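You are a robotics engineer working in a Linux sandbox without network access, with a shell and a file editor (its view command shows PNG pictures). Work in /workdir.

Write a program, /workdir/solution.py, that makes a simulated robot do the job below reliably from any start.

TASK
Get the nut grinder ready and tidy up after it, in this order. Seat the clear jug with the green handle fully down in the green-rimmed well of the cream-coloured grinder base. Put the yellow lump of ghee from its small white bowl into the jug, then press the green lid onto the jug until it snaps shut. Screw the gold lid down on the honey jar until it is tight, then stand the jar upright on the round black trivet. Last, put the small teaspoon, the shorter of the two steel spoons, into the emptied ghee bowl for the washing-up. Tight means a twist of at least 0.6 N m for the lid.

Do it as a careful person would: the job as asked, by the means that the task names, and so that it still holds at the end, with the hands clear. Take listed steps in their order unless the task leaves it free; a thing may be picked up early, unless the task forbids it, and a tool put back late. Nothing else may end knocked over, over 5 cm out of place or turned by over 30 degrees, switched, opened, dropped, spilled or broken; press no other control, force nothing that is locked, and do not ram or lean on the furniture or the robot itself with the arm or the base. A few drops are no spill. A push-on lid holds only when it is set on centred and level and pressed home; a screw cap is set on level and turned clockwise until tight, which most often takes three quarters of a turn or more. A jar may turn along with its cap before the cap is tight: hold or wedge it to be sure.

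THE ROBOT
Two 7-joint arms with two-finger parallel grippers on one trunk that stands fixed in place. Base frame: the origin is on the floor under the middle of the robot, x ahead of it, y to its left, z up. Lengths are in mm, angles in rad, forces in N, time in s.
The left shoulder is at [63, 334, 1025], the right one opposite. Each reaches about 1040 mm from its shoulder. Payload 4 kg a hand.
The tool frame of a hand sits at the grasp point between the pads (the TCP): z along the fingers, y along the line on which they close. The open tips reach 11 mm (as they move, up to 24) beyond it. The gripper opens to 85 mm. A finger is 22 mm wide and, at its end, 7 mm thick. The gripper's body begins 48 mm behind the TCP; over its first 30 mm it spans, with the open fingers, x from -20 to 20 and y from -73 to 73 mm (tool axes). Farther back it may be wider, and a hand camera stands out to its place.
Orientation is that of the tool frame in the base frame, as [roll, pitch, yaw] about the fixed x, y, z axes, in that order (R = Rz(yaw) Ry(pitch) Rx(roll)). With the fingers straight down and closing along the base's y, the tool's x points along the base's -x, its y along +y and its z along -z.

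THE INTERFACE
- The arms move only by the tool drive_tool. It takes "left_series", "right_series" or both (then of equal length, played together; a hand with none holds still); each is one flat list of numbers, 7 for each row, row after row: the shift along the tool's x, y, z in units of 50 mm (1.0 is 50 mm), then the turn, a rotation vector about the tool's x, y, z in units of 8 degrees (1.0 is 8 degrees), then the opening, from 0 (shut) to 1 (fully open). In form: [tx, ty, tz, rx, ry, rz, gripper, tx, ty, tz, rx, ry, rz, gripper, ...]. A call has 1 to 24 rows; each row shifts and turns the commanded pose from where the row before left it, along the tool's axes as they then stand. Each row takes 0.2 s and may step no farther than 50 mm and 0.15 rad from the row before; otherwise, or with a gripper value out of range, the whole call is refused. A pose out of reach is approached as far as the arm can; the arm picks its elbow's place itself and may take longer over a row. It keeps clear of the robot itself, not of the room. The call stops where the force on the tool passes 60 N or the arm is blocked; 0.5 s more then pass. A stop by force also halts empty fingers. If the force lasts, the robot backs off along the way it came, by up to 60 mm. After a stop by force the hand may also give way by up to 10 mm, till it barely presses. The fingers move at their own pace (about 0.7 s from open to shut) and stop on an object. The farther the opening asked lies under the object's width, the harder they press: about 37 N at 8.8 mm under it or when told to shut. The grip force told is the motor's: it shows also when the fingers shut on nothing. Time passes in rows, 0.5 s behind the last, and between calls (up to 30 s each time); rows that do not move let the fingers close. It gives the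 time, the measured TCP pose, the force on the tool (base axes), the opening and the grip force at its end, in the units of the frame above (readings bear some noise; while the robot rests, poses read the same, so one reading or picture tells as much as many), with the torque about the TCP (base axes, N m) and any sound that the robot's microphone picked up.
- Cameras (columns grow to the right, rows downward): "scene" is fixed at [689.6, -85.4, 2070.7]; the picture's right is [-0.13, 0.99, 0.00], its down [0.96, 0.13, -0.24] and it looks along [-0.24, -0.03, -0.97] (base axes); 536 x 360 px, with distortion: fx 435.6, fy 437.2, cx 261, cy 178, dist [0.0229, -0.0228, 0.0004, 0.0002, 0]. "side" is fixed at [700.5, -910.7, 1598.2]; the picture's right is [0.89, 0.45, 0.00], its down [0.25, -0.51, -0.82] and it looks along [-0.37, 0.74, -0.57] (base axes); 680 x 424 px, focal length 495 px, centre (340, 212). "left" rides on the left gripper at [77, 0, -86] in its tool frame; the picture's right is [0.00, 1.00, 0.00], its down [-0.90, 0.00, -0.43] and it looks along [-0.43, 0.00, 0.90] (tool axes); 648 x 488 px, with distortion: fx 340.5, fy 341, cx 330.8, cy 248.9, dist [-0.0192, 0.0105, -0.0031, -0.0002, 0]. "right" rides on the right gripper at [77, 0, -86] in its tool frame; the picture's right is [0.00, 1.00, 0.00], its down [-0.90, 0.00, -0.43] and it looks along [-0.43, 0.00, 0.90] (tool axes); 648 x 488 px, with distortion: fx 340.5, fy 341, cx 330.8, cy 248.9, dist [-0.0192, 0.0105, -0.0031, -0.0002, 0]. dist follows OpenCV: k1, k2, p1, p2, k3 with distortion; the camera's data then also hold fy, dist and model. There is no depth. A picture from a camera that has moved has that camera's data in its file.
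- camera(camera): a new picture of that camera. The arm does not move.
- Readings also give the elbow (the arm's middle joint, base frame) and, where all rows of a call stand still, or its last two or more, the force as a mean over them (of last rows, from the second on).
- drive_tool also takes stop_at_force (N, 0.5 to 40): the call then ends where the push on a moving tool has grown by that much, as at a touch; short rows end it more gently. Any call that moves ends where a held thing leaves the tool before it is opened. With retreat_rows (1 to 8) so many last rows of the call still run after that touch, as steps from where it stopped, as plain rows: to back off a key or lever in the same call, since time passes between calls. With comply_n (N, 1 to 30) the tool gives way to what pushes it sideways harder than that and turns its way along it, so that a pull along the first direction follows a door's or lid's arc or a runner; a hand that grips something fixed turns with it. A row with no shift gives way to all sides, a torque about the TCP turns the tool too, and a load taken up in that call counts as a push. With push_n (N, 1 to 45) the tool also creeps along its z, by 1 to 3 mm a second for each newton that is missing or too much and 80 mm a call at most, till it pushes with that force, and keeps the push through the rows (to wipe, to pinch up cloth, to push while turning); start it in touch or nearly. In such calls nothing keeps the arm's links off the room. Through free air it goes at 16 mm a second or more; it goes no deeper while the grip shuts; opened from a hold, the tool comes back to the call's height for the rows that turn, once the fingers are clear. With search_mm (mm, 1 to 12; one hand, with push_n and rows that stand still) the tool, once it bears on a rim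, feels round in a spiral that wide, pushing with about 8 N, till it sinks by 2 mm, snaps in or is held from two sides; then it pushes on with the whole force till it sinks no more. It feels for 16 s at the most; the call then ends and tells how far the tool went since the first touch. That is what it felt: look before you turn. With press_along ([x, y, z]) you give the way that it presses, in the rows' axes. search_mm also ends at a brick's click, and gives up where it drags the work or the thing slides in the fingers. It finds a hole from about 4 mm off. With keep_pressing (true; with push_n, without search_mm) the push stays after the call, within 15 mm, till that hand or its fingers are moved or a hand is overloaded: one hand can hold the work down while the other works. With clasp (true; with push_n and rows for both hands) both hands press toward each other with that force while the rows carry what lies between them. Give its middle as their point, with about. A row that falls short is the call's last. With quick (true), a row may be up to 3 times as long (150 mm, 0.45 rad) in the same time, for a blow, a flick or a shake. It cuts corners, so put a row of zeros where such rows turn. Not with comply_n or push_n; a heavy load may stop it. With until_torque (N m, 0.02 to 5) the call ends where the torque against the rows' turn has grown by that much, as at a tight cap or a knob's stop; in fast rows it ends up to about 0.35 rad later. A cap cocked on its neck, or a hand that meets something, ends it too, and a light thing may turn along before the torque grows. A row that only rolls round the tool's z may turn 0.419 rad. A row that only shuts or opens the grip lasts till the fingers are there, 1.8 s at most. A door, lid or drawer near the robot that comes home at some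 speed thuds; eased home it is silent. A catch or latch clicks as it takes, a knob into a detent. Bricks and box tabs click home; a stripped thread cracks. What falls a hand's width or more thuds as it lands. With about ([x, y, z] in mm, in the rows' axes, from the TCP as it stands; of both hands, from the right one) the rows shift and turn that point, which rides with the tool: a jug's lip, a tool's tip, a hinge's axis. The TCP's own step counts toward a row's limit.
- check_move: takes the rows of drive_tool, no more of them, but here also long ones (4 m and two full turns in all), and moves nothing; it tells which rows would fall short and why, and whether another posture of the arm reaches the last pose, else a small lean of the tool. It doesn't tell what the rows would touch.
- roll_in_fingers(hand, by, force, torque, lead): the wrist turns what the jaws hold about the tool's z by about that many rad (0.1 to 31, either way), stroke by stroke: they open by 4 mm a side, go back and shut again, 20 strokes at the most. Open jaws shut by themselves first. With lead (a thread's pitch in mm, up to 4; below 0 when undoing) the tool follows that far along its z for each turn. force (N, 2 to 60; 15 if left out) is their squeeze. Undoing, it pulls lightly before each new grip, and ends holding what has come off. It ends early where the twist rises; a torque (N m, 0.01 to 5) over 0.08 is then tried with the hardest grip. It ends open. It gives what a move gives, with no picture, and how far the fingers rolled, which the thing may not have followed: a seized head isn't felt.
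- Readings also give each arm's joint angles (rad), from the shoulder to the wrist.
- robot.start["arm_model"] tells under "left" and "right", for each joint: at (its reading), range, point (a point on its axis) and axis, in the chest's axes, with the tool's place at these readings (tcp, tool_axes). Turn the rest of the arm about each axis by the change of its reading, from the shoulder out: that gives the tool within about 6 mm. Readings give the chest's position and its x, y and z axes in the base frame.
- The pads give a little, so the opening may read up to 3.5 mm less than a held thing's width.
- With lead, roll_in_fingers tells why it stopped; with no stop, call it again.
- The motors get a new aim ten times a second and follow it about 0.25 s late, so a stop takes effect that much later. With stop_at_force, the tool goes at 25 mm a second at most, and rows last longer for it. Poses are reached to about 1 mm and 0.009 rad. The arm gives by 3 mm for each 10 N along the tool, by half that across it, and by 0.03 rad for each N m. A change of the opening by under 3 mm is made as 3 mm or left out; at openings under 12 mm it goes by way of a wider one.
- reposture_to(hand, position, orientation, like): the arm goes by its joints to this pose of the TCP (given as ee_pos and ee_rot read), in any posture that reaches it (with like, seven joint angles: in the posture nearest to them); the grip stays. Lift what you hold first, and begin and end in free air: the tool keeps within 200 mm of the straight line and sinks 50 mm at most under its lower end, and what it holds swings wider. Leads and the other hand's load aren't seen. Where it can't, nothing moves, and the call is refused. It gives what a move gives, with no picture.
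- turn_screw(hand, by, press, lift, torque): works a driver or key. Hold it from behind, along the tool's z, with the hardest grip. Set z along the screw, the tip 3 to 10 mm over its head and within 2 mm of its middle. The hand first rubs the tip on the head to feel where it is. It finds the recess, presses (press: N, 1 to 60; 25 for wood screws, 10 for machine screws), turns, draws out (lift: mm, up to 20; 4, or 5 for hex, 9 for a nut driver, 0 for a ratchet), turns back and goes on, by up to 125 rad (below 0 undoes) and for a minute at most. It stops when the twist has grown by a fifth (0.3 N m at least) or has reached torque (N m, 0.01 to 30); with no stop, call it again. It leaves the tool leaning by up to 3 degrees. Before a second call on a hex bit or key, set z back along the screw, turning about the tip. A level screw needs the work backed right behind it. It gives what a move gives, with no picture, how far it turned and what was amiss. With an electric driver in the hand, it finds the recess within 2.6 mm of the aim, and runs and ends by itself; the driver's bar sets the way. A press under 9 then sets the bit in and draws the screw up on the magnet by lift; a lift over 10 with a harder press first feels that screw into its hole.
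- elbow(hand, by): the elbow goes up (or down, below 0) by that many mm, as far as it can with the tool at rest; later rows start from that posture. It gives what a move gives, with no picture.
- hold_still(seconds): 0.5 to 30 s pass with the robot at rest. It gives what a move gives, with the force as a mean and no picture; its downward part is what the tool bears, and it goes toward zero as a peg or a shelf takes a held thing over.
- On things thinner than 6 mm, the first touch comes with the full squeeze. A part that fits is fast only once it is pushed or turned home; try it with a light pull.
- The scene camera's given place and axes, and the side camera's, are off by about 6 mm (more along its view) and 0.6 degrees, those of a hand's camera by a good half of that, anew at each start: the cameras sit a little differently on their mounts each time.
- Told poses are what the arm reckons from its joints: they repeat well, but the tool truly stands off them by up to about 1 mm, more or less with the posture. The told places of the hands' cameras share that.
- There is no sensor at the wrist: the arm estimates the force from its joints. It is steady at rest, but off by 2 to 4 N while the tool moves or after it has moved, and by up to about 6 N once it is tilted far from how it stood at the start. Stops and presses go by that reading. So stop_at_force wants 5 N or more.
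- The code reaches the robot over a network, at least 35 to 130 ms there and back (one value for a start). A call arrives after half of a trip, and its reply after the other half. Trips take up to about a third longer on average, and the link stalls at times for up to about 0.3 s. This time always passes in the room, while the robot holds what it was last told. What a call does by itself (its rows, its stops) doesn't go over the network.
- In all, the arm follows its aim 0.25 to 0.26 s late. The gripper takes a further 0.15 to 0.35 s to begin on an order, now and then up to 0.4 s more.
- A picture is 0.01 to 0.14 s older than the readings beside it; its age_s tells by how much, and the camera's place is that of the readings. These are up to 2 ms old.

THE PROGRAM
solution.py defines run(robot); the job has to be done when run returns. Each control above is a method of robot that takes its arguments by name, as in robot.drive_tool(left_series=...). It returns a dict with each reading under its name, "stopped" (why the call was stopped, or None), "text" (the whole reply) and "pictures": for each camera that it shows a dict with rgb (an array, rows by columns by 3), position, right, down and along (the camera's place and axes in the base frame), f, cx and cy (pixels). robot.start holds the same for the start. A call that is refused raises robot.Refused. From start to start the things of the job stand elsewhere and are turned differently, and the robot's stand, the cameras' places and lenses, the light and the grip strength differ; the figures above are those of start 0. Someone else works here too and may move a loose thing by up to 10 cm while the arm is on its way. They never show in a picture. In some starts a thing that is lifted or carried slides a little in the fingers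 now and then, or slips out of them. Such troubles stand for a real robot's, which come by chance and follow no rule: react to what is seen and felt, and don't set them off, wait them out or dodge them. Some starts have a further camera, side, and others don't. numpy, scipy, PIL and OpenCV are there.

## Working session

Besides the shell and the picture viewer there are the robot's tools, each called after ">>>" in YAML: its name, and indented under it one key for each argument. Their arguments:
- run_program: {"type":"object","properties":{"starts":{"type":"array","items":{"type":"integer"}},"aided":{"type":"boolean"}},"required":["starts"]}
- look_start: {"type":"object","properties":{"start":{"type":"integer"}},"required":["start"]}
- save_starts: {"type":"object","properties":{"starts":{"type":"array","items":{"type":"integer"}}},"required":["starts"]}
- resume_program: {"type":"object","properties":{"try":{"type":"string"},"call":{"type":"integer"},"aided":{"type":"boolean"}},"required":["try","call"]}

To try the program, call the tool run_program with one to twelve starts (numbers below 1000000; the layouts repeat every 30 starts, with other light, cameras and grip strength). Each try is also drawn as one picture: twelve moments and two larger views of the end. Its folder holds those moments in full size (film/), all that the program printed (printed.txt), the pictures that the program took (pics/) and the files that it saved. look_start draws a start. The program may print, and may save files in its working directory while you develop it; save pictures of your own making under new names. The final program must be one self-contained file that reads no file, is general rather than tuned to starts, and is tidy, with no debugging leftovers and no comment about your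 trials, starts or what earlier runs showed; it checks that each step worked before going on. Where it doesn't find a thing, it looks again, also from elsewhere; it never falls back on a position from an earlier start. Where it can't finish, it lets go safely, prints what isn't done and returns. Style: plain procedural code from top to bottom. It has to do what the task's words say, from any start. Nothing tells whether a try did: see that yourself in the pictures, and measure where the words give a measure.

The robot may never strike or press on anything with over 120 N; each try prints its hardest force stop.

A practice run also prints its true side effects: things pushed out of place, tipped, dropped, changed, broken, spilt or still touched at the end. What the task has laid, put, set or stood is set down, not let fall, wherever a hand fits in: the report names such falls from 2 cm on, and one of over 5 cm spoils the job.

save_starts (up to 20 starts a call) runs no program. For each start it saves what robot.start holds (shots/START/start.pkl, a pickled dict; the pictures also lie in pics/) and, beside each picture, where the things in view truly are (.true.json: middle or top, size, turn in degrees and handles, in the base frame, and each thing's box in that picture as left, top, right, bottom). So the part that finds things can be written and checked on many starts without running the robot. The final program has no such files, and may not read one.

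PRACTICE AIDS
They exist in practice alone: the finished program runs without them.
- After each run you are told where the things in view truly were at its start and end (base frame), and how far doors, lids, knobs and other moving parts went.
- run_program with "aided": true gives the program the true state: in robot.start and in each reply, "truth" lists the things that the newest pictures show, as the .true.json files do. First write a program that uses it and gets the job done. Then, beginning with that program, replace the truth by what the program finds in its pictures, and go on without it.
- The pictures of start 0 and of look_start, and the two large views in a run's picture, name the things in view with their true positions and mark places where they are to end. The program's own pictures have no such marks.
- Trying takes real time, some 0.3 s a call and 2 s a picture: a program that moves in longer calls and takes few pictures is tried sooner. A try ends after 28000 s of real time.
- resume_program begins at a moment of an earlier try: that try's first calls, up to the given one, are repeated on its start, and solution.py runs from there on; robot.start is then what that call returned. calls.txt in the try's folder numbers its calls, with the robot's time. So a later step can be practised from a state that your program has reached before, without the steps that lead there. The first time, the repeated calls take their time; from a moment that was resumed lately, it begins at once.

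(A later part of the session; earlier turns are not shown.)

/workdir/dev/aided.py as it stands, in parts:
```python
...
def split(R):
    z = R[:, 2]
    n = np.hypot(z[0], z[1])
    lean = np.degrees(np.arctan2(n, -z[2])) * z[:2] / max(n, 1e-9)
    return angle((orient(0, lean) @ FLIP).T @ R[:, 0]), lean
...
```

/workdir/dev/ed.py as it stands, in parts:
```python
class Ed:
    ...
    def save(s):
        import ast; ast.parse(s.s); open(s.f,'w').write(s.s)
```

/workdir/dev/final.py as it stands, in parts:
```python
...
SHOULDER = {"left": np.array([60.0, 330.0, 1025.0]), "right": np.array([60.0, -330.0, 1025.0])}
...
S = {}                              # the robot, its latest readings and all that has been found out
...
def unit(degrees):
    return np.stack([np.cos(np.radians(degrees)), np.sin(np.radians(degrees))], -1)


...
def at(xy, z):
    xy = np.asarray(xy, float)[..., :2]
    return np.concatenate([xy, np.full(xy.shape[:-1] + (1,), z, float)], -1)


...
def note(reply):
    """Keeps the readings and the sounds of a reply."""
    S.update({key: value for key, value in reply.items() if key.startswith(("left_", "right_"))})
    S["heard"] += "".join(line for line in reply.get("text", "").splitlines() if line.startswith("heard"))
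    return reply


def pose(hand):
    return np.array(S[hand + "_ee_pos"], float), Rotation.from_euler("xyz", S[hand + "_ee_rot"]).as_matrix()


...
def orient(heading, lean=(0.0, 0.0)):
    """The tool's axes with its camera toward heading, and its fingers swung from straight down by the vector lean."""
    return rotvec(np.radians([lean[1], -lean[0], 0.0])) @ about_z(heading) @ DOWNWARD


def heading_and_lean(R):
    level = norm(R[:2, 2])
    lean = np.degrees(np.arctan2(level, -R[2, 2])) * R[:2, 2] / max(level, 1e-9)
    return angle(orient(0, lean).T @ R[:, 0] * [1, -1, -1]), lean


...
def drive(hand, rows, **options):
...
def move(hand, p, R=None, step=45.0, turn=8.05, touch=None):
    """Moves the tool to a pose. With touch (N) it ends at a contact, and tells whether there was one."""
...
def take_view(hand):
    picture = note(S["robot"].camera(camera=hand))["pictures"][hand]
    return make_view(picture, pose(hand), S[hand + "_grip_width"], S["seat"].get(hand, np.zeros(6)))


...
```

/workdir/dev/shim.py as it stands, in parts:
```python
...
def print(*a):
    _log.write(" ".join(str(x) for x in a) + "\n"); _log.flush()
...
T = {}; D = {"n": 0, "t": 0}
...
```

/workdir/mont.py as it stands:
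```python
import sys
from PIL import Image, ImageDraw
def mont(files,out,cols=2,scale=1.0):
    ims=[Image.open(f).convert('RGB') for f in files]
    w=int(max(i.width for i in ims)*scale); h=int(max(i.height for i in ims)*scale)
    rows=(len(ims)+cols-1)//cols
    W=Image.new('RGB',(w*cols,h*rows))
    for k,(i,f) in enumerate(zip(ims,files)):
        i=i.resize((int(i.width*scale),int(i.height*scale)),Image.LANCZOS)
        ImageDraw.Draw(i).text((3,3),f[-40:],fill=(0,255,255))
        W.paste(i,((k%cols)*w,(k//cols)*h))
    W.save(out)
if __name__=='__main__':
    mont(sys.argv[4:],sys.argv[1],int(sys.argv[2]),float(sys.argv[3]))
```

```bash
cd /workdir; awk '/===== close_jar/{f=1} f' runs/022_start1/log.txt | grep -E "stopped|HELD|Setback|FIT close.*(honey|gold)" | sed -n '5,24p;36,52p' | cut -c1-130; for s in 105 1; do awk '/===== add_ghee/{f=1} /===== close_jug/{f=0} f' runs/022_start$s/log.txt | sed -n '4,48p' | sed 's/ tw.*\] / /' | cut -c1-130; done
```

```text
  FIT close #45 honey [496.6  26.1] foot 0 turn 0 score 1.28 err [ 0.6 -0.9]
  FIT close #46 honey [496.6  26.1] foot 0 turn 0 score 1.31 err [ 0.6 -0.9]
336.9 l n29 [450.1, 41.5, 946.9] F[-1.9, 2.1, -4.1] w68.8 f26.9 tw-0.12 J[-0.5, 0.8, -0.8, 2.3, 1.2, -0.7, 0.0] ['stopped in row 2
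  FIT close #47 honey [450.4  42.9] foot 0 turn 0 score 1.31 err [ 0.4 -1.1]
  HELD gold lid slid [ 0.5  0.8 -1.7] turned [0.7 0.9 0. ] err [ 0.2 -0.4  0.8] tilt 1
347.1 r n14 [450.8, 44.3, 1016.2] F[0.8, -0.2, 1.4] w59.6 f27.5 tw0.04 J[0.6, 0.6, -0.3, 1.1, 0.1, 1.4, -1.5] ['stopped in row 7 (
  HELD gold lid slid [ 0.5  0.2 -1.5] turned [0.5 0.6 0. ] err [-0.1 -0.5  1.1] tilt 1
350.6 r n14 [451.8, 43.6, 1016.0] F[0.4, 1.3, 3.9] w59.6 f27.7 tw0.02 J[0.6, 0.6, -0.3, 1.1, 0.2, 1.4, -1.5] ['stopped in row 5 (r
  HELD gold lid slid [ 0.6  0.6 -1.6] turned [0.6 0.4 0. ] err [ 0.1 -0.6  1. ] tilt 1
354.2 r n14 [451.1, 45.5, 1016.1] F[1.3, 1.7, 1.0] w59.6 f27.8 tw-0.05 J[0.6, 0.6, -0.3, 1.1, 0.2, 1.4, -1.5] ['stopped in row 6 (
  HELD gold lid slid [ 0.4  0.6 -1.6] turned [0.3 1.  0. ] err [ 0.1 -0.4  0.5] tilt 1
357.9 r n14 [449.6, 45.3, 1016.1] F[1.0, 1.4, -0.7] w59.6 f27.6 tw0.01 J[0.6, 0.6, -0.3, 1.1, 0.1, 1.4, -1.5] ['stopped in row 6 (
  HELD gold lid slid [ 0.4  0.4 -1.7] turned [0.6 1.2 0. ] err [-0.5 -0.5  1.3] tilt 1
361.4 r n14 [448.2, 43.9, 1015.9] F[-1.6, -0.2, 1.4] w59.6 f27.7 tw0.00 J[0.6, 0.6, -0.3, 1.1, 0.1, 1.4, -1.5] ['stopped in row 5 
  HELD gold lid slid [ 0.2  0.4 -1.4] turned [0.5 1.9 0. ] err [ 0.2 -0.7  1.2] tilt 0
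365.0 r n14 [450.2, 42.2, 1015.8] F[0.9, 1.5, 1.7] w59.6 f28.0 tw0.01 J[0.6, 0.6, -0.3, 1.1, 0.1, 1.4, -1.5] ['stopped in row 6 (r
  HELD gold lid slid [ 0.4  0.6 -1.5] turned [ 0.6  1.7 -0. ] err [-0.4 -0.5  0.8] tilt 1
368.4 r n14 [451.6, 41.9, 1015.9] F[-1.3, 0.0, 2.5] w59.6 f27.8 tw-0.03 J[0.6, 0.6, -0.3, 1.1, 0.1, 1.4, -1.5] ['stopped in row 5 
  HELD gold lid slid [ 0.6  0.6 -1.6] turned [0.4 1.6 0. ] err [ 0.3 -1.2  0.7] tilt 1
372.9 r n14 [453.7, 44.8, 1016.1] F[-0.3, 2.3, 2.4] w59.6 f27.4 tw0.12 J[0.6, 0.6, -0.3, 1.1, 0.1, 1.4, -1.5] ['stopped in row 6 (
395.0 r n14 [452.5, 40.3, 1015.4] F[0.7, 1.1, 0.3] w59.6 f27.5 tw0.01 J[0.6, 0.6, -0.3, 1.1, 0.1, 1.4, -1.5] ['stopped in row 7 (r
  HELD gold lid slid [ 0.4  1.  -1.4] turned [ 0.3  0.5 -0. ] err [ 0.3 -1.   1.3] tilt 2
398.8 r n14 [453.5, 42.6, 1016.2] F[0.3, -0.6, 1.3] w59.6 f27.7 tw-0.04 J[0.6, 0.6, -0.2, 1.1, 0.1, 1.4, -1.5] ['stopped in row 7 
Setback while trying to screw the gold lid tight on the honey jar: it does not go in
412.8 l n17 [497.1, 25.3, 946.7] F[-1.1, 1.3, -4.9] w68.8 f28.3 tw0.02 J[-0.3, 0.8, -0.7, 2.3, 0.8, -0.8, 0.2] ['stopped in row 13
452.4 r n18 [459.7, 109.2, 920.2] F[-1.6, 2.4, 2.0] w59.6 f27.8 tw0.00 J[0.7, 0.8, -0.2, 1.1, 0.2, 1.3, -1.4] ['stopped in row 13 
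  FIT close #67 gold lid [459.5 108. ] foot 0 turn 0 score 1.14 err [-0.5 -1. ]
  FIT close #68 gold lid [459.2 108. ] foot 0 turn 0 score 1.35 err [-0.8 -1. ]
  FIT close #71 honey [497.1  26. ] foot 0 turn 0 score 1.34 err [ 0.1 -1. ]
  FIT close #72 honey [497.2  26. ] foot 0 turn 0 score 1.32 err [ 0.2 -1. ]
  FIT close #73 honey [497.2  26. ] foot 0 turn 0 score 1.32 err [ 0.2 -1. ]
  FIT close #74 honey [497.1  26. ] foot 0 turn 0 score 1.37 err [ 0.1 -1. ]
542.7 l n29 [449.9, 41.6, 947.0] F[0.4, -0.3, -4.8] w68.8 f27.8 tw0.14 J[-0.5, 0.8, -0.8, 2.3, 1.2, -0.7, 0.0] ['stopped in row 23
  FIT close #75 honey [450.4  41.5] foot 0 turn 0 score 1.26 err [ 0.4 -0.5]
  HELD gold lid slid [ 0.7  0.4 -1.6] turned [ 0.5  1.1 -0. ] err [-0.  -0.8  0.8] tilt 1
554.0 r n14 [450.3, 42.7, 1007.9] F[-1.2, -0.7, 1.6] w59.6 f27.8 tw0.02 J[0.7, 0.6, -0.1, 1.2, 0.1, 1.4, -1.5] ['stopped in row 9 
  FIT close #77 gold lid [449.9  41.9] foot 89 turn 0 score 1.32 err [-0.1 -0.1]
  FIT look #20 jug [ 430.1 -139.3] foot 74 turn 165 score 1.23 err [-0.7  1.3]
  AREA yellow 0
  FIT survey #20 ghee [536.2 332. ] foot 0 turn 0 score 0.96 err [ 2.2 -3. ]
111.5 l n10 [492.8, 331.3, 1173.1] F[-0.5, 1.7, -0.9] w85.2 f0.0 
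  FIT look #21 ghee [537.5 335.6] foot 0 turn 0 score 0.91 err [3.5 0.6]
  FIT look #21 bowl [535.1 335.8] foot 0 turn 0 score 1.21 err [0.1 0.8]
114.1 l n3 [537.5, 336.1, 1165.6] F[-0.9, -0.3, 1.4] w58.5 f0.0 
122.0 l n10 [537.9, 336.1, 984.8] F[-0.3, 0.7, 3.2] w58.5 f0.0 
  FIT close #22 ghee [538.2 334.3] foot 0 turn 0 score 1.10 err [ 4.2 -0.7]
125.3 l n11 [537.9, 335.9, 936.6] F[-1.1, -0.2, 2.5] w58.0 f0.1 ['stopped in row 11 (left hand): the force on the tool changed by 
126.1 l n1 [537.9, 336.2, 937.6] F[-1.0, 0.3, 1.4] w58.5 f0.1 
  FIT close #23 ghee [543.2 339.8] foot 0 turn 0 score 0.85 err [8.2 3.8]
127.7 l n1 [537.9, 336.0, 937.7] F[-1.0, 0.1, 1.3] w54.5 f0.1 
128.5 l n1 [537.9, 336.2, 935.7] F[-0.3, 0.7, 2.8] w54.5 f0.1 
129.8 l n1 [537.9, 336.2, 936.1] F[-0.5, 0.9, 3.0] w51.2 f1.9 
130.7 l n1 [538.1, 336.0, 935.0] F[-0.4, 0.6, 4.8] w51.2 f2.2 
131.9 l n1 [538.0, 336.0, 934.6] F[-0.2, 0.8, 4.8] w48.8 f4.6 
134.1 l n1 [537.9, 336.1, 934.2] F[-0.4, 0.4, 4.6] w45.2 f2.5 
135.1 l n1 [538.0, 336.1, 934.3] F[-0.7, 0.1, 4.8] w42.5 f6.5 
137.8 l n5 [537.4, 336.0, 979.2] F[-0.9, 0.6, 1.1] w42.0 f0.0 ['stopped in row 5 (left hand): the held thing left the tool; the co
139.2 l n1 [537.4, 335.9, 979.2] F[-0.9, 0.4, 0.9] w38.0 f0.0 
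Setback while trying to put the ghee into the jug: stopped in row 5 (left hand): the held thing left the tool; the commanded pose 
140.7 l n4 [536.9, 336.2, 1039.3] F[-0.8, -0.4, 0.2] w38.0 f0.0 
142.2 l n3 [537.3, 336.5, 1165.5] F[-1.0, -0.4, 1.5] w38.0 f0.1 
144.1 l n6 [349.7, 460.6, 1199.5] F[0.4, -1.2, 0.4] w38.0 f0.0 
===== add_ghee
148.2 l n13 [404.5, -103.8, 1172.8] F[-1.9, 0.2, 0.6] w84.8 f0.0 
  FIT look #24 jug [ 430.4 -139.2] foot 74 turn 166 score 1.26 err [-0.5  1.4]
  AREA yellow 0
151.2 l n10 [495.3, 337.5, 1173.5] F[-0.7, -0.1, -0.1] w84.8 f0.0 
152.8 l n1 [494.3, 332.9, 1171.3] F[-0.3, 2.4, 0.0] w84.8 f0.0 
  FIT look #25 ghee [542.5 344.5] foot 0 turn 0 score 0.80 err [8.5 3.5]
  FIT look #25 bowl [535.4 337.5] foot 0 turn 0 score 1.32 err [-0.6  1.5]
154.7 l n3 [542.0, 342.4, 1164.0] F[-1.1, -0.4, 1.1] w58.0 f0.1 
162.6 l n9 [541.2, 343.2, 983.7] F[-0.8, 0.8, 2.0] w58.0 f0.0 
  FIT close #26 ghee [536.6 341.7] foot 0 turn 0 score 1.07 err [2.6 0.7]
165.8 l n11 [541.8, 342.8, 938.4] F[-2.2, -1.7, 1.8] w58.0 f0.1 ['stopped in row 11 (left hand): the force on the tool changed by 
166.7 l n1 [541.3, 342.9, 939.7] F[-1.6, -1.4, 1.2] w58.0 f0.1 
  FIT close #27 ghee [536.6 349.7] foot 0 turn 0 score 1.02 err [2.6 3.7]
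168.2 l n1 [541.4, 342.8, 939.7] F[-1.3, -1.2, 0.5] w54.8 f0.2 
169.2 l n1 [541.3, 343.0, 937.7] F[-0.6, -1.2, 4.0] w54.8 f1.0 
171.0 l n1 [540.8, 342.7, 937.3] F[-0.3, -0.9, 1.0] w50.8 f0.1 
171.9 l n1 [540.9, 342.6, 936.5] F[-0.8, -0.7, 3.7] w50.8 f0.2 
173.4 l n1 [541.9, 342.8, 935.5] F[0.0, -0.4, 0.7] w48.0 f0.0 
174.8 l n1 [541.7, 343.5, 934.9] F[-0.4, 0.1, 2.2] w44.8 f0.2 
  FIT look #20 jug [ 480.8 -190.4] foot 74 turn 165 score 1.16 err [-1.1  0.1]
  AREA yellow 0
  FIT survey #20 ghee [584.9 282.5] foot 0 turn 0 score 1.11 err [ 0.9 -2.5]
109.2 l n11 [541.8, 287.6, 1172.1] F[0.5, 0.7, 0.8] w85.1 f0.0 
  FIT look #21 ghee [586.2 284.4] foot 0 turn 0 score 1.17 err [ 2.2 -0.6]
  FIT look #21 bowl [585.  284.7] foot 0 turn 0 score 1.22 err [ 0.  -0.3]
111.1 l n3 [585.9, 283.5, 1164.2] F[0.8, 0.9, -0.2] w58.5 f0.0 
118.9 l n9 [586.0, 283.5, 984.0] F[0.6, 1.0, 0.7] w58.5 f0.1 
  FIT close #22 ghee [588.5 283.4] foot 0 turn 0 score 1.16 err [ 4.5 -1.6]
122.2 l n11 [585.9, 284.5, 936.0] F[-0.1, 0.1, 1.2] w58.1 f0.0 ['stopped in row 11 (left hand): the force on the tool changed by a
123.0 l n1 [586.2, 283.3, 936.9] F[0.4, 0.8, 0.2] w58.5 f0.1 
  FIT close #23 ghee [590.  285.5] foot 0 turn 0 score 1.12 err [5.  0.5]
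124.5 l n1 [586.2, 283.2, 937.2] F[0.5, 0.2, 0.5] w54.4 f0.5 
125.3 l n1 [586.3, 283.5, 935.7] F[0.6, 0.9, 1.7] w54.4 f0.6 
126.5 l n1 [586.3, 283.6, 935.2] F[0.4, 1.2, 2.2] w51.1 f2.7 
127.3 l n1 [586.2, 283.3, 934.2] F[0.5, 1.1, 2.5] w51.1 f2.2 
128.5 l n1 [586.2, 283.3, 933.9] F[0.4, 1.1, 2.3] w48.8 f3.2 
129.7 l n1 [586.3, 283.4, 933.6] F[0.4, 1.1, 2.5] w45.5 f5.3 
131.6 l n5 [586.1, 283.7, 977.6] F[1.0, 0.4, -0.3] w44.4 f0.1 ['stopped in row 5 (left hand): the held thing left the tool; the co
132.4 l n1 [586.1, 283.7, 977.5] F[1.0, 0.2, -0.2] w40.3 f0.1 
Setback while trying to put the ghee into the jug: stopped in row 5 (left hand): the held thing left the tool; the commanded pose 
133.8 l n4 [585.9, 283.8, 1038.1] F[0.1, 0.0, -1.3] w40.3 f0.0 
135.0 l n3 [585.5, 283.6, 1164.7] F[0.2, -0.1, -1.4] w40.3 f0.1 
137.0 l n7 [348.7, 460.1, 1200.0] F[0.5, 1.2, -0.3] w40.3 f0.0 
===== add_ghee
140.8 l n14 [453.5, -157.4, 1172.3] F[1.2, 0.5, -0.8] w85.1 f0.1 
  FIT look #24 jug [ 480.8 -191.1] foot 74 turn 165 score 1.13 err [-1.  -0.5]
  AREA yellow 0
144.7 l n11 [543.7, 287.1, 1173.4] F[-0.7, 0.3, -0.3] w85.1 f0.1 
  FIT look #25 ghee [584.8 296.6] foot 0 turn 0 score 1.07 err [0.8 0.6]
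  FIT look #25 bowl [584.8 284.1] foot 0 turn 0 score 1.50 err [-0.2  0.1]
147.7 l n3 [585.3, 296.4, 1164.7] F[0.1, -0.4, 0.0] w58.5 f0.1 
155.5 l n9 [584.7, 297.1, 984.4] F[0.6, 0.4, -0.4] w58.5 f0.2 
  FIT close #26 ghee [585.4 296.1] foot 0 turn 0 score 1.11 err [1.4 0.1]
158.6 l n11 [584.5, 296.5, 940.1] F[-0.4, -1.0, -0.8] w58.1 f0.0 ['stopped in row 11 (left hand): the force on the tool changed by
159.4 l n1 [584.7, 296.5, 941.4] F[0.2, -0.5, -1.1] w58.1 f0.0 
  FIT close #27 ghee [583.  303.6] foot 0 turn 0 score 1.13 err [0.  1.6]
160.9 l n1 [584.6, 297.3, 941.6] F[0.5, -0.3, 0.1] w54.0 f0.1 
161.7 l n1 [584.3, 297.1, 939.8] F[0.2, -0.4, 0.8] w54.4 f0.1 
163.1 l n1 [584.3, 297.0, 939.5] F[-0.7, 0.1, 0.0] w51.1 f0.0 
163.9 l n1 [584.7, 297.1, 938.1] F[0.5, 0.5, 1.6] w51.1 f0.2 
165.6 l n1 [584.9, 296.4, 936.7] F[1.2, 0.0, 0.8] w48.5 f0.2 
166.9 l n1 [584.8, 297.5, 937.5] F[1.2, 0.1, 1.1] w45.1 f0.1 
168.2 l n1 [584.8, 296.5, 937.2] F[0.7, 0.3, 1.1] w41.4 f0.9 
170.1 l n1 [584.6, 297.2, 937.2] F[1.4, -0.3, 1.6] w38.5 f1.8 
```

```bash
cd /workdir; grep -n -B6 -A3 "347.1 r" runs/022_start1/log.txt | cut -c1-200; awk '$2>335 && $2<349' runs/022_start1/calls.txt
```

```text
176-338.0 r n2 [407.7, 3.0, 1179.9] F[2.7, -0.2, -1.0] w59.6 f28.0 tw0.01 J[0.4, 0.3, -0.6, 1.1, 0.2, 1.5, -0.1] 
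177-  FIT close #47 honey [450.4  42.9] foot 0 turn 0 score 1.31 err [ 0.4 -1.1]
178-342.0 r n16 [450.4, 12.9, 1164.8] F[-0.2, 0.7, 0.1] w59.6 f27.7 tw0.08 J[0.7, 0.5, -0.1, 0.7, 0.1, 1.9, -2.0] 
179-343.8 r n5 [450.1, 42.7, 1049.6] F[0.7, -0.1, 0.4] w59.6 f27.6 tw0.01 J[0.6, 0.6, -0.3, 1.1, 0.2, 1.5, -1.5] 
180-  HELD gold lid slid [ 0.5  0.8 -1.7] turned [0.7 0.9 0. ] err [ 0.2 -0.4  0.8] tilt 1
181-345.2 r n3 [450.9, 44.1, 1022.2] F[0.8, -0.3, 1.0] w59.6 f27.5 tw0.03 J[0.6, 0.6, -0.3, 1.1, 0.1, 1.4, -1.5] 
182:347.1 r n14 [450.8, 44.3, 1016.2] F[0.8, -0.2, 1.4] w59.6 f27.5 tw0.04 J[0.6, 0.6, -0.3, 1.1, 0.1, 1.4, -1.5] ['stopped in row 7 (right hand): the force on the tool changed by as much as was asked
183-347.9 r n1 [450.6, 44.1, 1022.1] F[-0.1, -0.3, -1.8] w59.6 f27.4 tw0.01 J[0.6, 0.6, -0.3, 1.1, 0.1, 1.4, -1.5] 
184-  HELD gold lid slid [ 0.5  0.2 -1.5] turned [0.5 0.6 0. ] err [-0.1 -0.5  1.1] tilt 1
185-348.9 r n1 [452.1, 43.5, 1022.8] F[-0.5, -0.7, 0.6] w59.6 f27.2 tw0.02 J[0.6, 0.6, -0.3, 1.1, 0.2, 1.5, -1.5] 
167 336.9 s drive_tool
168 338.0 s drive_tool
169 338.1 s camera
170 342.0 s drive_tool
171 343.8 s drive_tool
172 343.9 s camera
173 345.2 s drive_tool
174 347.1 s drive_tool
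175 347.9 s drive_tool
176 348.0 s camera
177 348.9 s drive_tool
```

```bash
cd /workdir; cat > dev/x1.py <<'E'

def run(robot):
    S.clear()
    S.update(robot=robot, heard="", seat={}, place={}, tall={}, taken={}, barred=[], screwed=0)
    note(robot.start)
    S["aim"] = {hand: pose(hand) for hand in SHOULDER}
    S["opening"] = {hand: 0 for hand in SHOULDER}
    take_view("right")
    print({k: v for k, v in T.items() if k in ("lid", "honey jar")})
    R = orient(heading_and_lean(pose("right")[1])[0])
    print(pose("right"), S["right_ee_rot"], S["left_ee_rot"], S["left_ee_pos"])
    c = np.array([450.3, 43.2])
    res = []
    for dx in (-2, -1, 0, 1, 2):
        for dy in (-2, -1, 0, 1, 2):
            move("right", at(c + [dx, dy], 1021), R, step=10)
            move("right", at(c + [dx, dy], 1021), R, step=10)
            move("right", at(c + [dx, dy], 1000), step=2, touch=5)
            q = pose("right")[0]; F = S["right_force"]
            if dx == dy: take_view("right")
            res.append(f"RES {dx} {dy} {q} F {F} {T['lid']['centre']} {T['lid']['tilt']} {T['lid']['yaw']} {T['honey jar']['centre']} {T['honey jar']['tilt']} {T['honey jar']['yaw']}")
            move("right", at(c + [dx, dy], 1021), R, step=10)
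    print("\n".join(res))
E
cat dev/final.py dev/shim.py dev/x1.py > solution.py
```

```text
(no output)
```

>>> resume_program:
  try: "022_start1"
  call: 171
  aided: true

```text
start 1: the program ran to its end; ended at 454 s after 106 calls; force stops 0; side effects: honey jar is still touched; honey jar/cap is still touched; picture: runs/023_start1/film.png
truly, at the start (base frame, mm): grinder jug middle [570.0, -378.0, 955.0], turned 90.0 degrees; grinder well top [480.0, -190.0, 973.0], turned 90.0 degrees; ghee lump middle [584.0, 285.0, 919.0]; honey jar middle [496.0, 27.0, 948.0], turned 170.0 degrees; trivet middle [417.0, 288.0, 909.0], turned -172.0 degrees; teaspoon middle [630.0, -230.0, 907.0], turned 90.0 degrees; ghee bowl middle [585.0, 285.0, 925.0], turned 90.0 degrees; lid middle [460.0, 110.0, 907.0], turned 90.0 degrees; nut grinder plug middle [387.0, -380.0, 978.0], turned 90.0 degrees; side plate middle [480.0, -600.0, 910.0], turned 90.0 degrees; pumpkin seed bowl middle [590.0, 169.0, 925.0], turned 90.0 degrees; nut grinder middle [493.0, -190.0, 944.0], turned 90.0 degrees; cashew bowl middle [646.0, 68.0, 925.0], turned 90.0 degrees; grinder lid middle [620.0, -70.0, 918.0], turned 90.0 degrees; date middle [674.0, 179.0, 947.0], turned 87.0 degrees; date middle [674.0, 157.0, 936.0], turned 113.0 degrees
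truly, at the end (base frame, mm): grinder jug middle [461.0, -185.0, 1029.0], turned 165.0 degrees; grinder well top [480.0, -190.0, 973.0], turned 90.0 degrees; ghee lump middle [488.0, -168.0, 1004.0]; honey jar middle [450.0, 44.0, 948.0], turned 160.0 degrees; trivet middle [417.0, 288.0, 909.0], turned -172.0 degrees; teaspoon middle [630.0, -230.0, 907.0], turned 90.0 degrees; ghee bowl middle [584.0, 288.0, 925.0], turned 86.0 degrees; lid middle [452.0, 45.0, 1008.0], turned 81.0 degrees; pumpkin seed bowl middle [590.0, 169.0, 925.0], turned 90.0 degrees; cashew bowl middle [646.0, 68.0, 925.0], turned 90.0 degrees; nut grinder middle [493.0, -190.0, 944.0], turned 90.0 degrees; grinder lid middle [481.0, -190.0, 1093.0], turned 84.0 degrees; date middle [674.0, 157.0, 936.0], turned 113.0 degrees; date middle [674.0, 179.0, 947.0], turned 87.0 degrees; pulse key middle [569.0, -190.0, 931.0], slid to -0.0 (shut 0.0, open 2.0); date middle [657.0, 213.0, 941.0], turned 90.0 degrees
truly, parts that move: grinder beater turns from 0 (shut) to 360 (open) degrees: 0 at the start, -0.3 to 0 on the way, -0.2 at the end; pulse key slides from 0 (shut) to 2 (open) mm: -0 at the start, -0 to -0 on the way, -0 at the end
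```

```bash
cd /workdir; head -6 runs/023_start1/log.txt | cut -c1-400; grep RES runs/023_start1/log.txt; grep -m2 stopped runs/023_start1/log.txt
```

```text
{'honey jar': {'name': 'honey jar', 'centre': [450.0, 43.0, 948.0], 'size': [70.0, 70.0, 96.0], 'yaw': 160.0, 'tilt': 0, 'foot_top_z': [900.0, 996.0]}, 'lid': {'name': 'lid', 'centre': [450.0, 42.0, 1037.0], 'size': [60.0, 59.0, 14.0], 'yaw': 79.0, 'tilt': 1, 'foot_top_z': [1029.0, 1044.0]}}
(array([ 450. ,   42.6, 1049.4]), array([[ 0.8, -0.6,  0. ],
       [-0.6, -0.8, -0. ],
       [ 0. ,  0. , -1. ]])) [3.14, -0.002, -0.667] [-3.142, -1.222, -1.269] [450.1, 42.1, 947.1]
345.2 r n3 [448.5, 41.4, 1021.3] F[0.4, -0.6, 0.3] w59.6 f27.1 tw0.01 J[0.6, 0.6, -0.3, 1.1, 0.2, 1.4, -1.5] 
346.0 r n1 [448.2, 41.4, 1021.5] F[0.8, -0.4, 0.3] w59.6 f27.5 tw-0.02 J[0.6, 0.6, -0.3, 1.2, 0.2, 1.4, -1.5] 
RES -2 -2 [ 449.4   42.3 1015.5] F [-0.3, -0.4, 0.9] [449.0, 42.0, 1003.0] 1 79.0 [450.0, 44.0, 948.0] 0 160.0
RES -2 -1 [ 449.1   42.9 1015.6] F [-0.5, -0.2, 1.8] [449.0, 43.0, 1003.0] 1 79.0 [450.0, 44.0, 948.0] 0 160.0
RES -2 0 [ 448.7   43.3 1015.1] F [0.0, -1.0, 0.8] [449.0, 43.0, 1003.0] 1 79.0 [450.0, 44.0, 948.0] 0 160.0
RES -2 1 [ 449.    44.3 1009.7] F [0.8, 0.1, 1.7] [449.0, 44.0, 997.0] 3 80.0 [450.0, 44.0, 948.0] 0 160.0
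RES -2 2 [ 448.3   45.4 1017.4] F [-0.8, 0.1, -0.4] [448.0, 45.0, 1005.0] 3 80.0 [450.0, 44.0, 948.0] 0 160.0
RES -1 -2 [ 450.    41.7 1015.4] F [0.5, 0.8, -0.8] [450.0, 41.0, 1003.0] 1 80.0 [450.0, 44.0, 948.0] 0 160.0
RES -1 -1 [ 449.7   42.4 1015.3] F [-0.2, 0.8, 0.7] [450.0, 42.0, 1003.0] 1 80.0 [450.0, 44.0, 948.0] 0 160.0
RES -1 0 [ 449.4   43.4 1008.9] F [-1.2, -0.8, 0.2] [450.0, 43.0, 996.0] 1 80.0 [450.0, 43.0, 948.0] 1 160.0
RES -1 1 [ 449.6   44.5 1016.1] F [-1.5, 0.3, 3.1] [450.0, 44.0, 1003.0] 1 80.0 [450.0, 44.0, 948.0] 1 160.0
RES -1 2 [ 449.7   45.4 1015.8] F [-2.1, 2.8, 0.9] [450.0, 45.0, 1003.0] 0 80.0 [450.0, 44.0, 948.0] 1 160.0
RES 0 -2 [ 450.7   41.7 1015.1] F [-1.1, 1.0, 1.9] [451.0, 41.0, 1002.0] 3 80.0 [450.0, 44.0, 948.0] 1 160.0
RES 0 -1 [ 450.5   42.4 1015.1] F [-1.0, 0.2, 2.0] [451.0, 42.0, 1002.0] 3 80.0 [450.0, 44.0, 948.0] 0 160.0
RES 0 0 [ 450.3   43.6 1010.3] F [-0.8, 1.4, 0.6] [451.0, 43.0, 997.0] 3 80.0 [450.0, 43.0, 948.0] 0 160.0
RES 0 1 [ 450.    44.3 1009.3] F [-0.5, 1.8, 0.8] [451.0, 44.0, 997.0] 3 80.0 [450.0, 43.0, 948.0] 0 160.0
RES 0 2 [ 450.6   44.9 1016.7] F [-1.8, 1.4, 0.5] [451.0, 45.0, 1004.0] 2 80.0 [450.0, 44.0, 948.0] 0 160.0
RES 1 -2 [ 451.3   41.3 1015.4] F [0.2, 0.5, -0.4] [452.0, 41.0, 1003.0] 2 80.0 [450.0, 43.0, 948.0] 0 160.0
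RES 1 -1 [ 450.4   42.6 1015.9] F [-1.9, 0.7, -0.9] [451.0, 42.0, 1003.0] 3 80.0 [450.0, 44.0, 948.0] 0 160.0
RES 1 0 [ 450.3   43.2 1008.7] F [0.1, 3.3, -0.9] [450.0, 43.0, 996.0] 1 81.0 [450.0, 43.0, 948.0] 1 160.0
RES 1 1 [ 451.1   44.4 1016. ] F [-0.7, 0.3, 0.7] [451.0, 44.0, 1003.0] 1 81.0 [450.0, 44.0, 948.0] 0 160.0
RES 1 2 [ 451.1   44.9 1016.1] F [-2.0, 0.1, 2.1] [451.0, 45.0, 1003.0] 0 81.0 [450.0, 44.0, 948.0] 0 160.0
RES 2 -2 [ 452.5   41.  1015.9] F [0.7, 0.7, 0.3] [452.0, 41.0, 1003.0] 1 81.0 [450.0, 44.0, 948.0] 0 160.0
RES 2 -1 [ 452.4   42.1 1015.9] F [-0.2, 0.7, 0.9] [452.0, 42.0, 1003.0] 1 81.0 [450.0, 44.0, 948.0] 0 160.0
RES 2 0 [ 452.4   43.2 1016. ] F [-0.8, 1.9, 2.0] [453.0, 43.0, 1003.0] 1 81.0 [450.0, 44.0, 948.0] 0 160.0
RES 2 1 [ 452.8   44.3 1016.1] F [0.2, 1.1, 1.7] [453.0, 44.0, 1003.0] 0 81.0 [450.0, 44.0, 948.0] 0 160.0
RES 2 2 [ 452.7   45.7 1016.4] F [1.2, 2.2, 3.1] [453.0, 45.0, 1003.0] 1 81.0 [450.0, 44.0, 948.0] 0 160.0
348.0 r n11 [449.4, 42.3, 1015.5] F[-0.3, -0.4, 0.9] w59.6 f28.2 tw0.01 J[0.6, 0.6, -0.3, 1.2, 0.2, 1.4, -1.5] ['stopped in row 7 (right hand): the force on the tool changed by as much as was asked; the commanded pose now l']
352.4 r n11 [449.1, 42.9, 1015.6] F[-0.5, -0.2, 1.8] w59.6 f28.1 tw-0.01 J[0.6, 0.6, -0.3, 1.2, 0.2, 1.4, -1.5] ['stopped in row 6 (right hand): the force on the tool changed by as much as was asked; the commanded pose now l']
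```

```bash
cd /workdir; cat > dev/x1.py <<'E'

def run(robot):
    S.clear()
    S.update(robot=robot, heard="", seat={}, place={}, tall={}, taken={}, barred=[], screwed=0)
    note(robot.start)
    S["aim"] = {hand: pose(hand) for hand in SHOULDER}
    S["opening"] = {hand: 0 for hand in SHOULDER}
    R = orient(heading_and_lean(pose("right")[1])[0])
    c = np.array([449.9, 43.7])
    res = []
    for k, (r, a, n) in enumerate([(1.5, 0, 5), (1.5, 90, 5), (1.5, 180, 5), (1.5, 270, 5), (2.5, 45, 5), (2.5, 135, 5), (2.5, 225, 5), (2.5, 315, 5), (2, 20, 8), (2, 110, 8), (2, 200, 8), (2, 290, 8)]):
        d = r * unit(a)
        move("right", at(c + d, 1023), R, step=10)
        move("right", at(c + d, 1023), R, step=10)
        move("right", at(c + d, 1000), step=2, touch=5)
        q0 = pose("right")[0]; t0 = D["t"]
        rep = drive("right", [[0] * 7], push_n=n, search_mm=4)
        S["aim"]["right"] = pose("right")
        q = pose("right")[0]; F = S["right_force"]
        take_view("right")
        txt = [l for l in rep["text"].split("\n") if not l.startswith(("left_", "right_", "time", "chest", "truth"))]
        res.append(f"RES {r} {a} {n} {q0} {q} {D['t']-t0:.1f}s F {F} {T['lid']['centre']} {T['lid']['tilt']} {T['honey jar']['centre']} {T['honey jar']['tilt']} {txt}")
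        move("right", at(q, 1023), R, step=5)
    print("\n".join(res))
E
cat dev/final.py dev/shim.py dev/x1.py > solution.py
```

```text
(no output)
```

>>> resume_program:
  try: "022_start1"
  call: 171
  aided: true

```text
start 1: the program crashed; ended at 353 s after 5 calls; force stops 0; side effects: honey jar is still touched; honey jar/cap is still touched; picture: runs/024_start1/film.png
truly, at the start (base frame, mm): grinder jug middle [570.0, -378.0, 955.0], turned 90.0 degrees; grinder well top [480.0, -190.0, 973.0], turned 90.0 degrees; ghee lump middle [584.0, 285.0, 919.0]; honey jar middle [496.0, 27.0, 948.0], turned 170.0 degrees; trivet middle [417.0, 288.0, 909.0], turned -172.0 degrees; teaspoon middle [630.0, -230.0, 907.0], turned 90.0 degrees; ghee bowl middle [585.0, 285.0, 925.0], turned 90.0 degrees; lid middle [460.0, 110.0, 907.0], turned 90.0 degrees; nut grinder plug middle [387.0, -380.0, 978.0], turned 90.0 degrees; side plate middle [480.0, -600.0, 910.0], turned 90.0 degrees; pumpkin seed bowl middle [590.0, 169.0, 925.0], turned 90.0 degrees; nut grinder middle [493.0, -190.0, 944.0], turned 90.0 degrees; cashew bowl middle [646.0, 68.0, 925.0], turned 90.0 degrees; grinder lid middle [620.0, -70.0, 918.0], turned 90.0 degrees; date middle [674.0, 179.0, 947.0], turned 87.0 degrees; date middle [674.0, 157.0, 936.0], turned 113.0 degrees
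truly, at the end (base frame, mm): grinder jug middle [461.0, -185.0, 1029.0], turned 165.0 degrees; honey jar middle [450.0, 43.0, 948.0], turned 160.0 degrees; trivet middle [417.0, 288.0, 909.0], turned -172.0 degrees; teaspoon middle [630.0, -230.0, 907.0], turned 90.0 degrees; ghee bowl middle [584.0, 288.0, 925.0], turned 86.0 degrees; lid middle [450.0, 43.0, 996.0], turned 79.0 degrees; pumpkin seed bowl middle [590.0, 169.0, 925.0], turned 90.0 degrees; cashew bowl middle [646.0, 68.0, 925.0], turned 90.0 degrees; nut grinder middle [493.0, -190.0, 944.0], turned 90.0 degrees; grinder lid middle [481.0, -190.0, 1093.0], turned 84.0 degrees; date middle [674.0, 157.0, 936.0], turned 113.0 degrees; pulse key middle [569.0, -190.0, 931.0], slid to -0.0 (shut 0.0, open 2.0); date middle [674.0, 179.0, 947.0], turned 87.0 degrees; date middle [657.0, 213.0, 941.0], turned 90.0 degrees; date middle [697.0, 153.0, 925.0], turned 136.0 degrees; date middle [671.0, 205.0, 923.0], turned 74.0 degrees
truly, parts that move: pulse key slides from 0 (shut) to 2 (open) mm: -0 at the start, -0 to -0 on the way, -0 at the end
Traceback (most recent call last):
  File "solution.py", line 1284, in run
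    res.append(f"RES {r} {a} {n} {q0} {q} {D['t']-t0:.1f}s F {F} {T['lid']['centre']} {T['lid']['tilt']} {T['honey jar']['centre']} {T['honey jar']['tilt']} {txt}")
                                           ~~~~~~^~~
TypeError: unsupported operand type(s) for -: 'NoneType' and 'float'
```

```bash
cd /workdir; grep RES runs/024_start1/log.txt | cut -c1-420
```

```text
(no output)
```

```bash
cd /workdir; sed -i "s/{D\['t'\]-t0:.1f}s/{rep['time']-t0:.1f}s/" dev/x1.py; cat dev/final.py dev/shim.py dev/x1.py > solution.py
```

```text
(no output)
```

>>> resume_program:
  try: "022_start1"
  call: 171
  aided: true

```text
start 1: the program ran to its end; ended at 478 s after 72 calls; force stops 0; side effects: honey jar is still touched; honey jar/cap is still touched; picture: runs/025_start1/film.png
truly, at the start (base frame, mm): grinder jug middle [570.0, -378.0, 955.0], turned 90.0 degrees; grinder well top [480.0, -190.0, 973.0], turned 90.0 degrees; ghee lump middle [584.0, 285.0, 919.0]; honey jar middle [496.0, 27.0, 948.0], turned 170.0 degrees; trivet middle [417.0, 288.0, 909.0], turned -172.0 degrees; teaspoon middle [630.0, -230.0, 907.0], turned 90.0 degrees; ghee bowl middle [585.0, 285.0, 925.0], turned 90.0 degrees; lid middle [460.0, 110.0, 907.0], turned 90.0 degrees; nut grinder plug middle [387.0, -380.0, 978.0], turned 90.0 degrees; side plate middle [480.0, -600.0, 910.0], turned 90.0 degrees; pumpkin seed bowl middle [590.0, 169.0, 925.0], turned 90.0 degrees; nut grinder middle [493.0, -190.0, 944.0], turned 90.0 degrees; cashew bowl middle [646.0, 68.0, 925.0], turned 90.0 degrees; grinder lid middle [620.0, -70.0, 918.0], turned 90.0 degrees; date middle [674.0, 179.0, 947.0], turned 87.0 degrees; date middle [674.0, 157.0, 936.0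], turned 113.0 degrees
truly, at the end (base frame, mm): grinder jug middle [461.0, -185.0, 1029.0], turned 165.0 degrees; honey jar middle [450.0, 44.0, 948.0], turned 159.0 degrees; trivet middle [417.0, 288.0, 909.0], turned -172.0 degrees; teaspoon middle [630.0, -230.0, 907.0], turned 90.0 degrees; ghee bowl middle [584.0, 288.0, 925.0], turned 86.0 degrees; lid middle [451.0, 43.0, 1010.0], turned 82.0 degrees; pumpkin seed bowl middle [590.0, 169.0, 925.0], turned 90.0 degrees; cashew bowl middle [646.0, 68.0, 925.0], turned 90.0 degrees; nut grinder middle [493.0, -190.0, 944.0], turned 90.0 degrees; grinder lid middle [481.0, -190.0, 1093.0], turned 84.0 degrees; date middle [674.0, 157.0, 936.0], turned 113.0 degrees; date middle [674.0, 179.0, 947.0], turned 87.0 degrees; pulse key middle [569.0, -190.0, 931.0], slid to -0.0 (shut 0.0, open 2.0); date middle [657.0, 213.0, 941.0], turned 90.0 degrees; date middle [697.0, 153.0, 925.0], turned 136.0 degrees; date middle [671.0, 205.0, 923.0], turned 74.0 degrees
truly, parts that move: pulse key slides from 0 (shut) to 2 (open) mm: -0 at the start, -0 to -0 on the way, -0 at the end
```

```bash
cd /workdir; grep RES runs/025_start1/log.txt | cut -c1-420
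```

```text
RES 1.5 0 5 [ 451.8   44.  1016.3] [ 450.3   43.4 1008.6] 6.4s F [-0.3, -0.2, -1.4] [450.0, 44.0, 996.0] 0 [450.0, 43.0, 948.0] 0 ["right joints allow a turn about the tool's z of: [1.745, -5.061]", 'the right tool went since the first touch: [-1.6, -0.6, -7.8]', 'stopped in row 1 (right hand): it sank and bears again, or is held from two sides; the commanded pose is now the measured one']
RES 1.5 90 5 [ 450.2   45.7 1016. ] [ 450.2   43.4 1008.2] 4.3s F [1.3, -0.1, 0.2] [450.0, 43.0, 996.0] 0 [450.0, 43.0, 948.0] 0 ["right joints allow a turn about the tool's z of: [1.745, -5.061]", 'the right tool went since the first touch: [-0.1, -2.0, -7.4]', 'stopped in row 1 (right hand): it sank and bears again, or is held from two sides; the commanded pose is now the measured one']
RES 1.5 180 5 [ 448.6   44.  1015.3] [ 451.    44.9 1008.8] 18.0s F [-5.4, -2.6, 5.6] [451.0, 45.0, 996.0] 0 [451.0, 44.0, 948.0] 0 ["right joints allow a turn about the tool's z of: [1.745, -5.061]", 'the right tool went since the first touch: [2.2, 1.5, 0.0]']
RES 1.5 270 5 [ 452.6   42.9 1016. ] [ 449.8   43.9 1008.7] 5.0s F [-1.5, -0.3, 1.2] [450.0, 44.0, 996.0] 0 [450.0, 44.0, 948.0] 0 ["right joints allow a turn about the tool's z of: [1.745, -5.061]", 'the right tool went since the first touch: [-2.6, 1.5, -7.3]', 'stopped in row 1 (right hand): it sank and bears again, or is held from two sides; the commanded pose is now the measured one']
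RES 2.5 45 5 [ 451.9   45.6 1016.3] [ 450.1   44.1 1008.8] 5.0s F [-0.6, 0.4, 2.6] [450.0, 44.0, 996.0] 0 [450.0, 44.0, 948.0] 0 ["right joints allow a turn about the tool's z of: [1.745, -5.061]", 'the right tool went since the first touch: [-1.9, -1.5, -7.5]', 'stopped in row 1 (right hand): it sank and bears again, or is held from two sides; the commanded pose is now the measured one']
RES 2.5 135 5 [ 448.3   46.2 1016.1] [ 450.1   44.  1008.6] 4.7s F [0.9, 1.6, 0.7] [450.0, 44.0, 996.0] 0 [450.0, 44.0, 948.0] 0 ["right joints allow a turn about the tool's z of: [1.745, -5.061]", 'the right tool went since the first touch: [1.7, -2.2, -7.4]', 'stopped in row 1 (right hand): it sank and bears again, or is held from two sides; the commanded pose is now the measured one']
RES 2.5 225 5 [ 447.9   42.2 1015.9] [ 450.2   44.4 1008.7] 5.4s F [-0.9, 0.7, 0.0] [451.0, 44.0, 996.0] 0 [451.0, 44.0, 948.0] 0 ["right joints allow a turn about the tool's z of: [1.745, -5.061]", 'the right tool went since the first touch: [1.9, 1.4, -7.2]', 'stopped in row 1 (right hand): it sank and bears again, or is held from two sides; the commanded pose is now the measured one']
RES 2.5 315 5 [ 451.5   42.  1016.2] [ 450.1   44.  1008.8] 4.9s F [0.1, 1.5, -0.4] [450.0, 44.0, 996.0] 0 [451.0, 44.0, 948.0] 0 ["right joints allow a turn about the tool's z of: [1.745, -5.061]", 'the right tool went since the first touch: [-1.6, 1.8, -7.3]', 'stopped in row 1 (right hand): it sank and bears again, or is held from two sides; the commanded pose is now the measured one']
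RES 2 20 8 [ 452.3   44.3 1016.2] [ 450.4   43.5 1008.8] 4.9s F [-1.3, -0.8, 0.8] [451.0, 43.0, 996.0] 0 [451.0, 43.0, 948.0] 0 ["right joints allow a turn about the tool's z of: [1.745, -5.061]", 'the right tool went since the first touch: [-1.5, -0.8, -7.2]', 'stopped in row 1 (right hand): it sank and bears again, or is held from two sides; the commanded pose is now the measured one']
RES 2 110 8 [ 449.6   45.6 1016.5] [ 450.1   44.4 1008.6] 4.5s F [0.2, 0.1, 0.2] [450.0, 44.0, 996.0] 0 [450.0, 44.0, 948.0] 0 ["right joints allow a turn about the tool's z of: [1.745, -5.061]", 'the right tool went since the first touch: [0.4, -1.5, -7.7]', 'stopped in row 1 (right hand): it sank and bears again, or is held from two sides; the commanded pose is now the measured one']
RES 2 200 8 [ 448.4   43.3 1015.9] [ 449.6   44.6 1008.6] 3.7s F [-0.9, 0.0, 0.6] [450.0, 44.0, 996.0] 0 [450.0, 44.0, 948.0] 0 ["right joints allow a turn about the tool's z of: [1.745, -5.061]", 'the right tool went since the first touch: [1.2, 1.1, -6.9]', 'stopped in row 1 (right hand): it sank and bears again, or is held from two sides; the commanded pose is now the measured one']
RES 2 290 8 [ 450.5   41.7 1016. ] [ 449.8   43.3 1010.2] 6.7s F [-1.2, 1.1, 0.5] [450.0, 43.0, 997.0] 6 [450.0, 44.0, 948.0] 0 ["right joints allow a turn about the tool's z of: [1.745, -5.061]", 'the right tool went since the first touch: [-0.6, 1.3, -5.6]', 'stopped in row 1 (right hand): it sank and bears again, or is held from two sides; the commanded pose is now the measured one']
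```

```bash
cd /workdir; grep -n -i -A28 "def do_ghee\|def ghee" dev/aided.py | head -60; grep -il "dent" runs/*/printed.txt runs/*/log.txt | head; awk '$2>120 && $2<136' runs/022_start1/calls.txt | tr '\n' ';'; ls runs/022_start1/*.pkl | sed -n 20,30p
```

```text
60 122.2 s drive_tool;61 123.0 s drive_tool;62 123.1 s camera;63 124.5 s drive_tool;64 125.3 s drive_tool;65 126.5 s drive_tool;66 127.3 s drive_tool;67 128.5 s drive_tool;68 129.7 s drive_tool;69 131.6 s drive_tool;70 132.4 s drive_tool;71 133.8 s drive_tool;72 135.0 s drive_tool;runs/022_start1/020_follow.pkl
runs/022_start1/021_follow.pkl
runs/022_start1/022_confirm.pkl
runs/022_start1/023_confirm.pkl
runs/022_start1/024_follow.pkl
runs/022_start1/025_follow.pkl
runs/022_start1/026_confirm.pkl
runs/022_start1/027_confirm.pkl
runs/022_start1/028_confirm.pkl
runs/022_start1/029_follow.pkl
runs/022_start1/030_follow.pkl
```

```bash
cd /workdir; python - <<'E'
import pickle,glob
from PIL import Image
from mont import mont
fs=[]
for r in ['022_start1','022_start105']:
  for k in (21,23,25,27,28):
    f=glob.glob(f'/workdir/runs/{r}/0{k}_*.pkl')[0]
    d=pickle.load(open(f,'rb'))
    n='/tmp/'+r+f'_{k}.png'; im=d['rgb']; im=im[60:300,200:470] if k in (21,25) else im[180:420,200:470]
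    Image.fromarray(im).save(n); fs.append(n)
    print(r,k, d['pose'][0], d['width'], d['truth'].get('ghee lump'))
mont(fs,'/workdir/m0.png',5,1.0)
E
```

```text
022_start1 21 [ 541.8  287.6 1172.1] 85.1 {'name': 'ghee lump', 'centre': [584.0, 285.0, 919.0], 'corners': [[559.0, 296.0, 922.0], [577.0, 258.0, 916.0], [611.0, 268.0, 916.0], [594.0, 311.0, 917.0]], 'top_z': 937.0}
022_start1 23 [586.2 283.3 936.9] 58.5 {'name': 'ghee lump', 'centre': [585.0, 285.0, 919.0], 'corners': [[559.0, 296.0, 922.0], [577.0, 257.0, 916.0], [612.0, 268.0, 916.0], [594.0, 311.0, 917.0]], 'top_z': 937.0}
022_start1 25 [ 543.7  287.1 1173.4] 85.1 {'name': 'ghee lump', 'centre': [584.0, 296.0, 923.0], 'corners': [[561.0, 310.0, 924.0], [566.0, 276.0, 927.0], [617.0, 288.0, 922.0], [599.0, 319.0, 929.0]], 'top_z': 941.0}
022_start1 27 [584.7 296.5 941.4] 58.1 {'name': 'ghee lump', 'centre': [583.0, 302.0, 924.0], 'corners': [[561.0, 316.0, 922.0], [564.0, 283.0, 927.0], [615.0, 292.0, 926.0], [599.0, 325.0, 926.0]], 'top_z': 943.0}
022_start1 28 [ 478.7 -190.4 1140. ] 35.9 {'name': 'ghee lump', 'centre': [479.0, -191.0, 1125.0], 'corners': [[453.0, -176.0, 1127.0], [488.0, -222.0, 1134.0], [506.0, -196.0, 1129.0], [473.0, -163.0, 1123.0]], 'top_z': 1141.0}
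022_start105 21 [ 492.8  331.3 1173.1] 85.2 {'name': 'ghee lump', 'centre': [534.0, 335.0, 919.0], 'corners': [[509.0, 346.0, 922.0], [527.0, 308.0, 916.0], [561.0, 318.0, 916.0], [544.0, 361.0, 917.0]], 'top_z': 937.0}
022_start105 23 [537.9 336.2 937.6] 58.5 {'name': 'ghee lump', 'centre': [535.0, 336.0, 919.0], 'corners': [[509.0, 347.0, 922.0], [528.0, 309.0, 916.0], [562.0, 319.0, 916.0], [545.0, 362.0, 917.0]], 'top_z': 937.0}
022_start105 25 [ 494.3  332.9 1171.3] 84.8 {'name': 'ghee lump', 'centre': [534.0, 341.0, 921.0], 'corners': [[505.0, 345.0, 923.0], [522.0, 318.0, 921.0], [566.0, 332.0, 919.0], [551.0, 364.0, 922.0]], 'top_z': 940.0}
022_start105 27 [541.3 342.9 939.7] 58.0 {'name': 'ghee lump', 'centre': [534.0, 346.0, 921.0], 'corners': [[505.0, 352.0, 924.0], [520.0, 324.0, 922.0], [565.0, 336.0, 920.0], [552.0, 368.0, 922.0]], 'top_z': 940.0}
022_start105 28 [ 430.  -139.  1141.5] 35.2 {'name': 'ghee lump', 'centre': [426.0, -135.0, 1124.0], 'corners': [[400.0, -133.0, 1120.0], [432.0, -167.0, 1129.0], [453.0, -140.0, 1131.0], [418.0, -106.0, 1121.0]], 'top_z': 1140.0}
```

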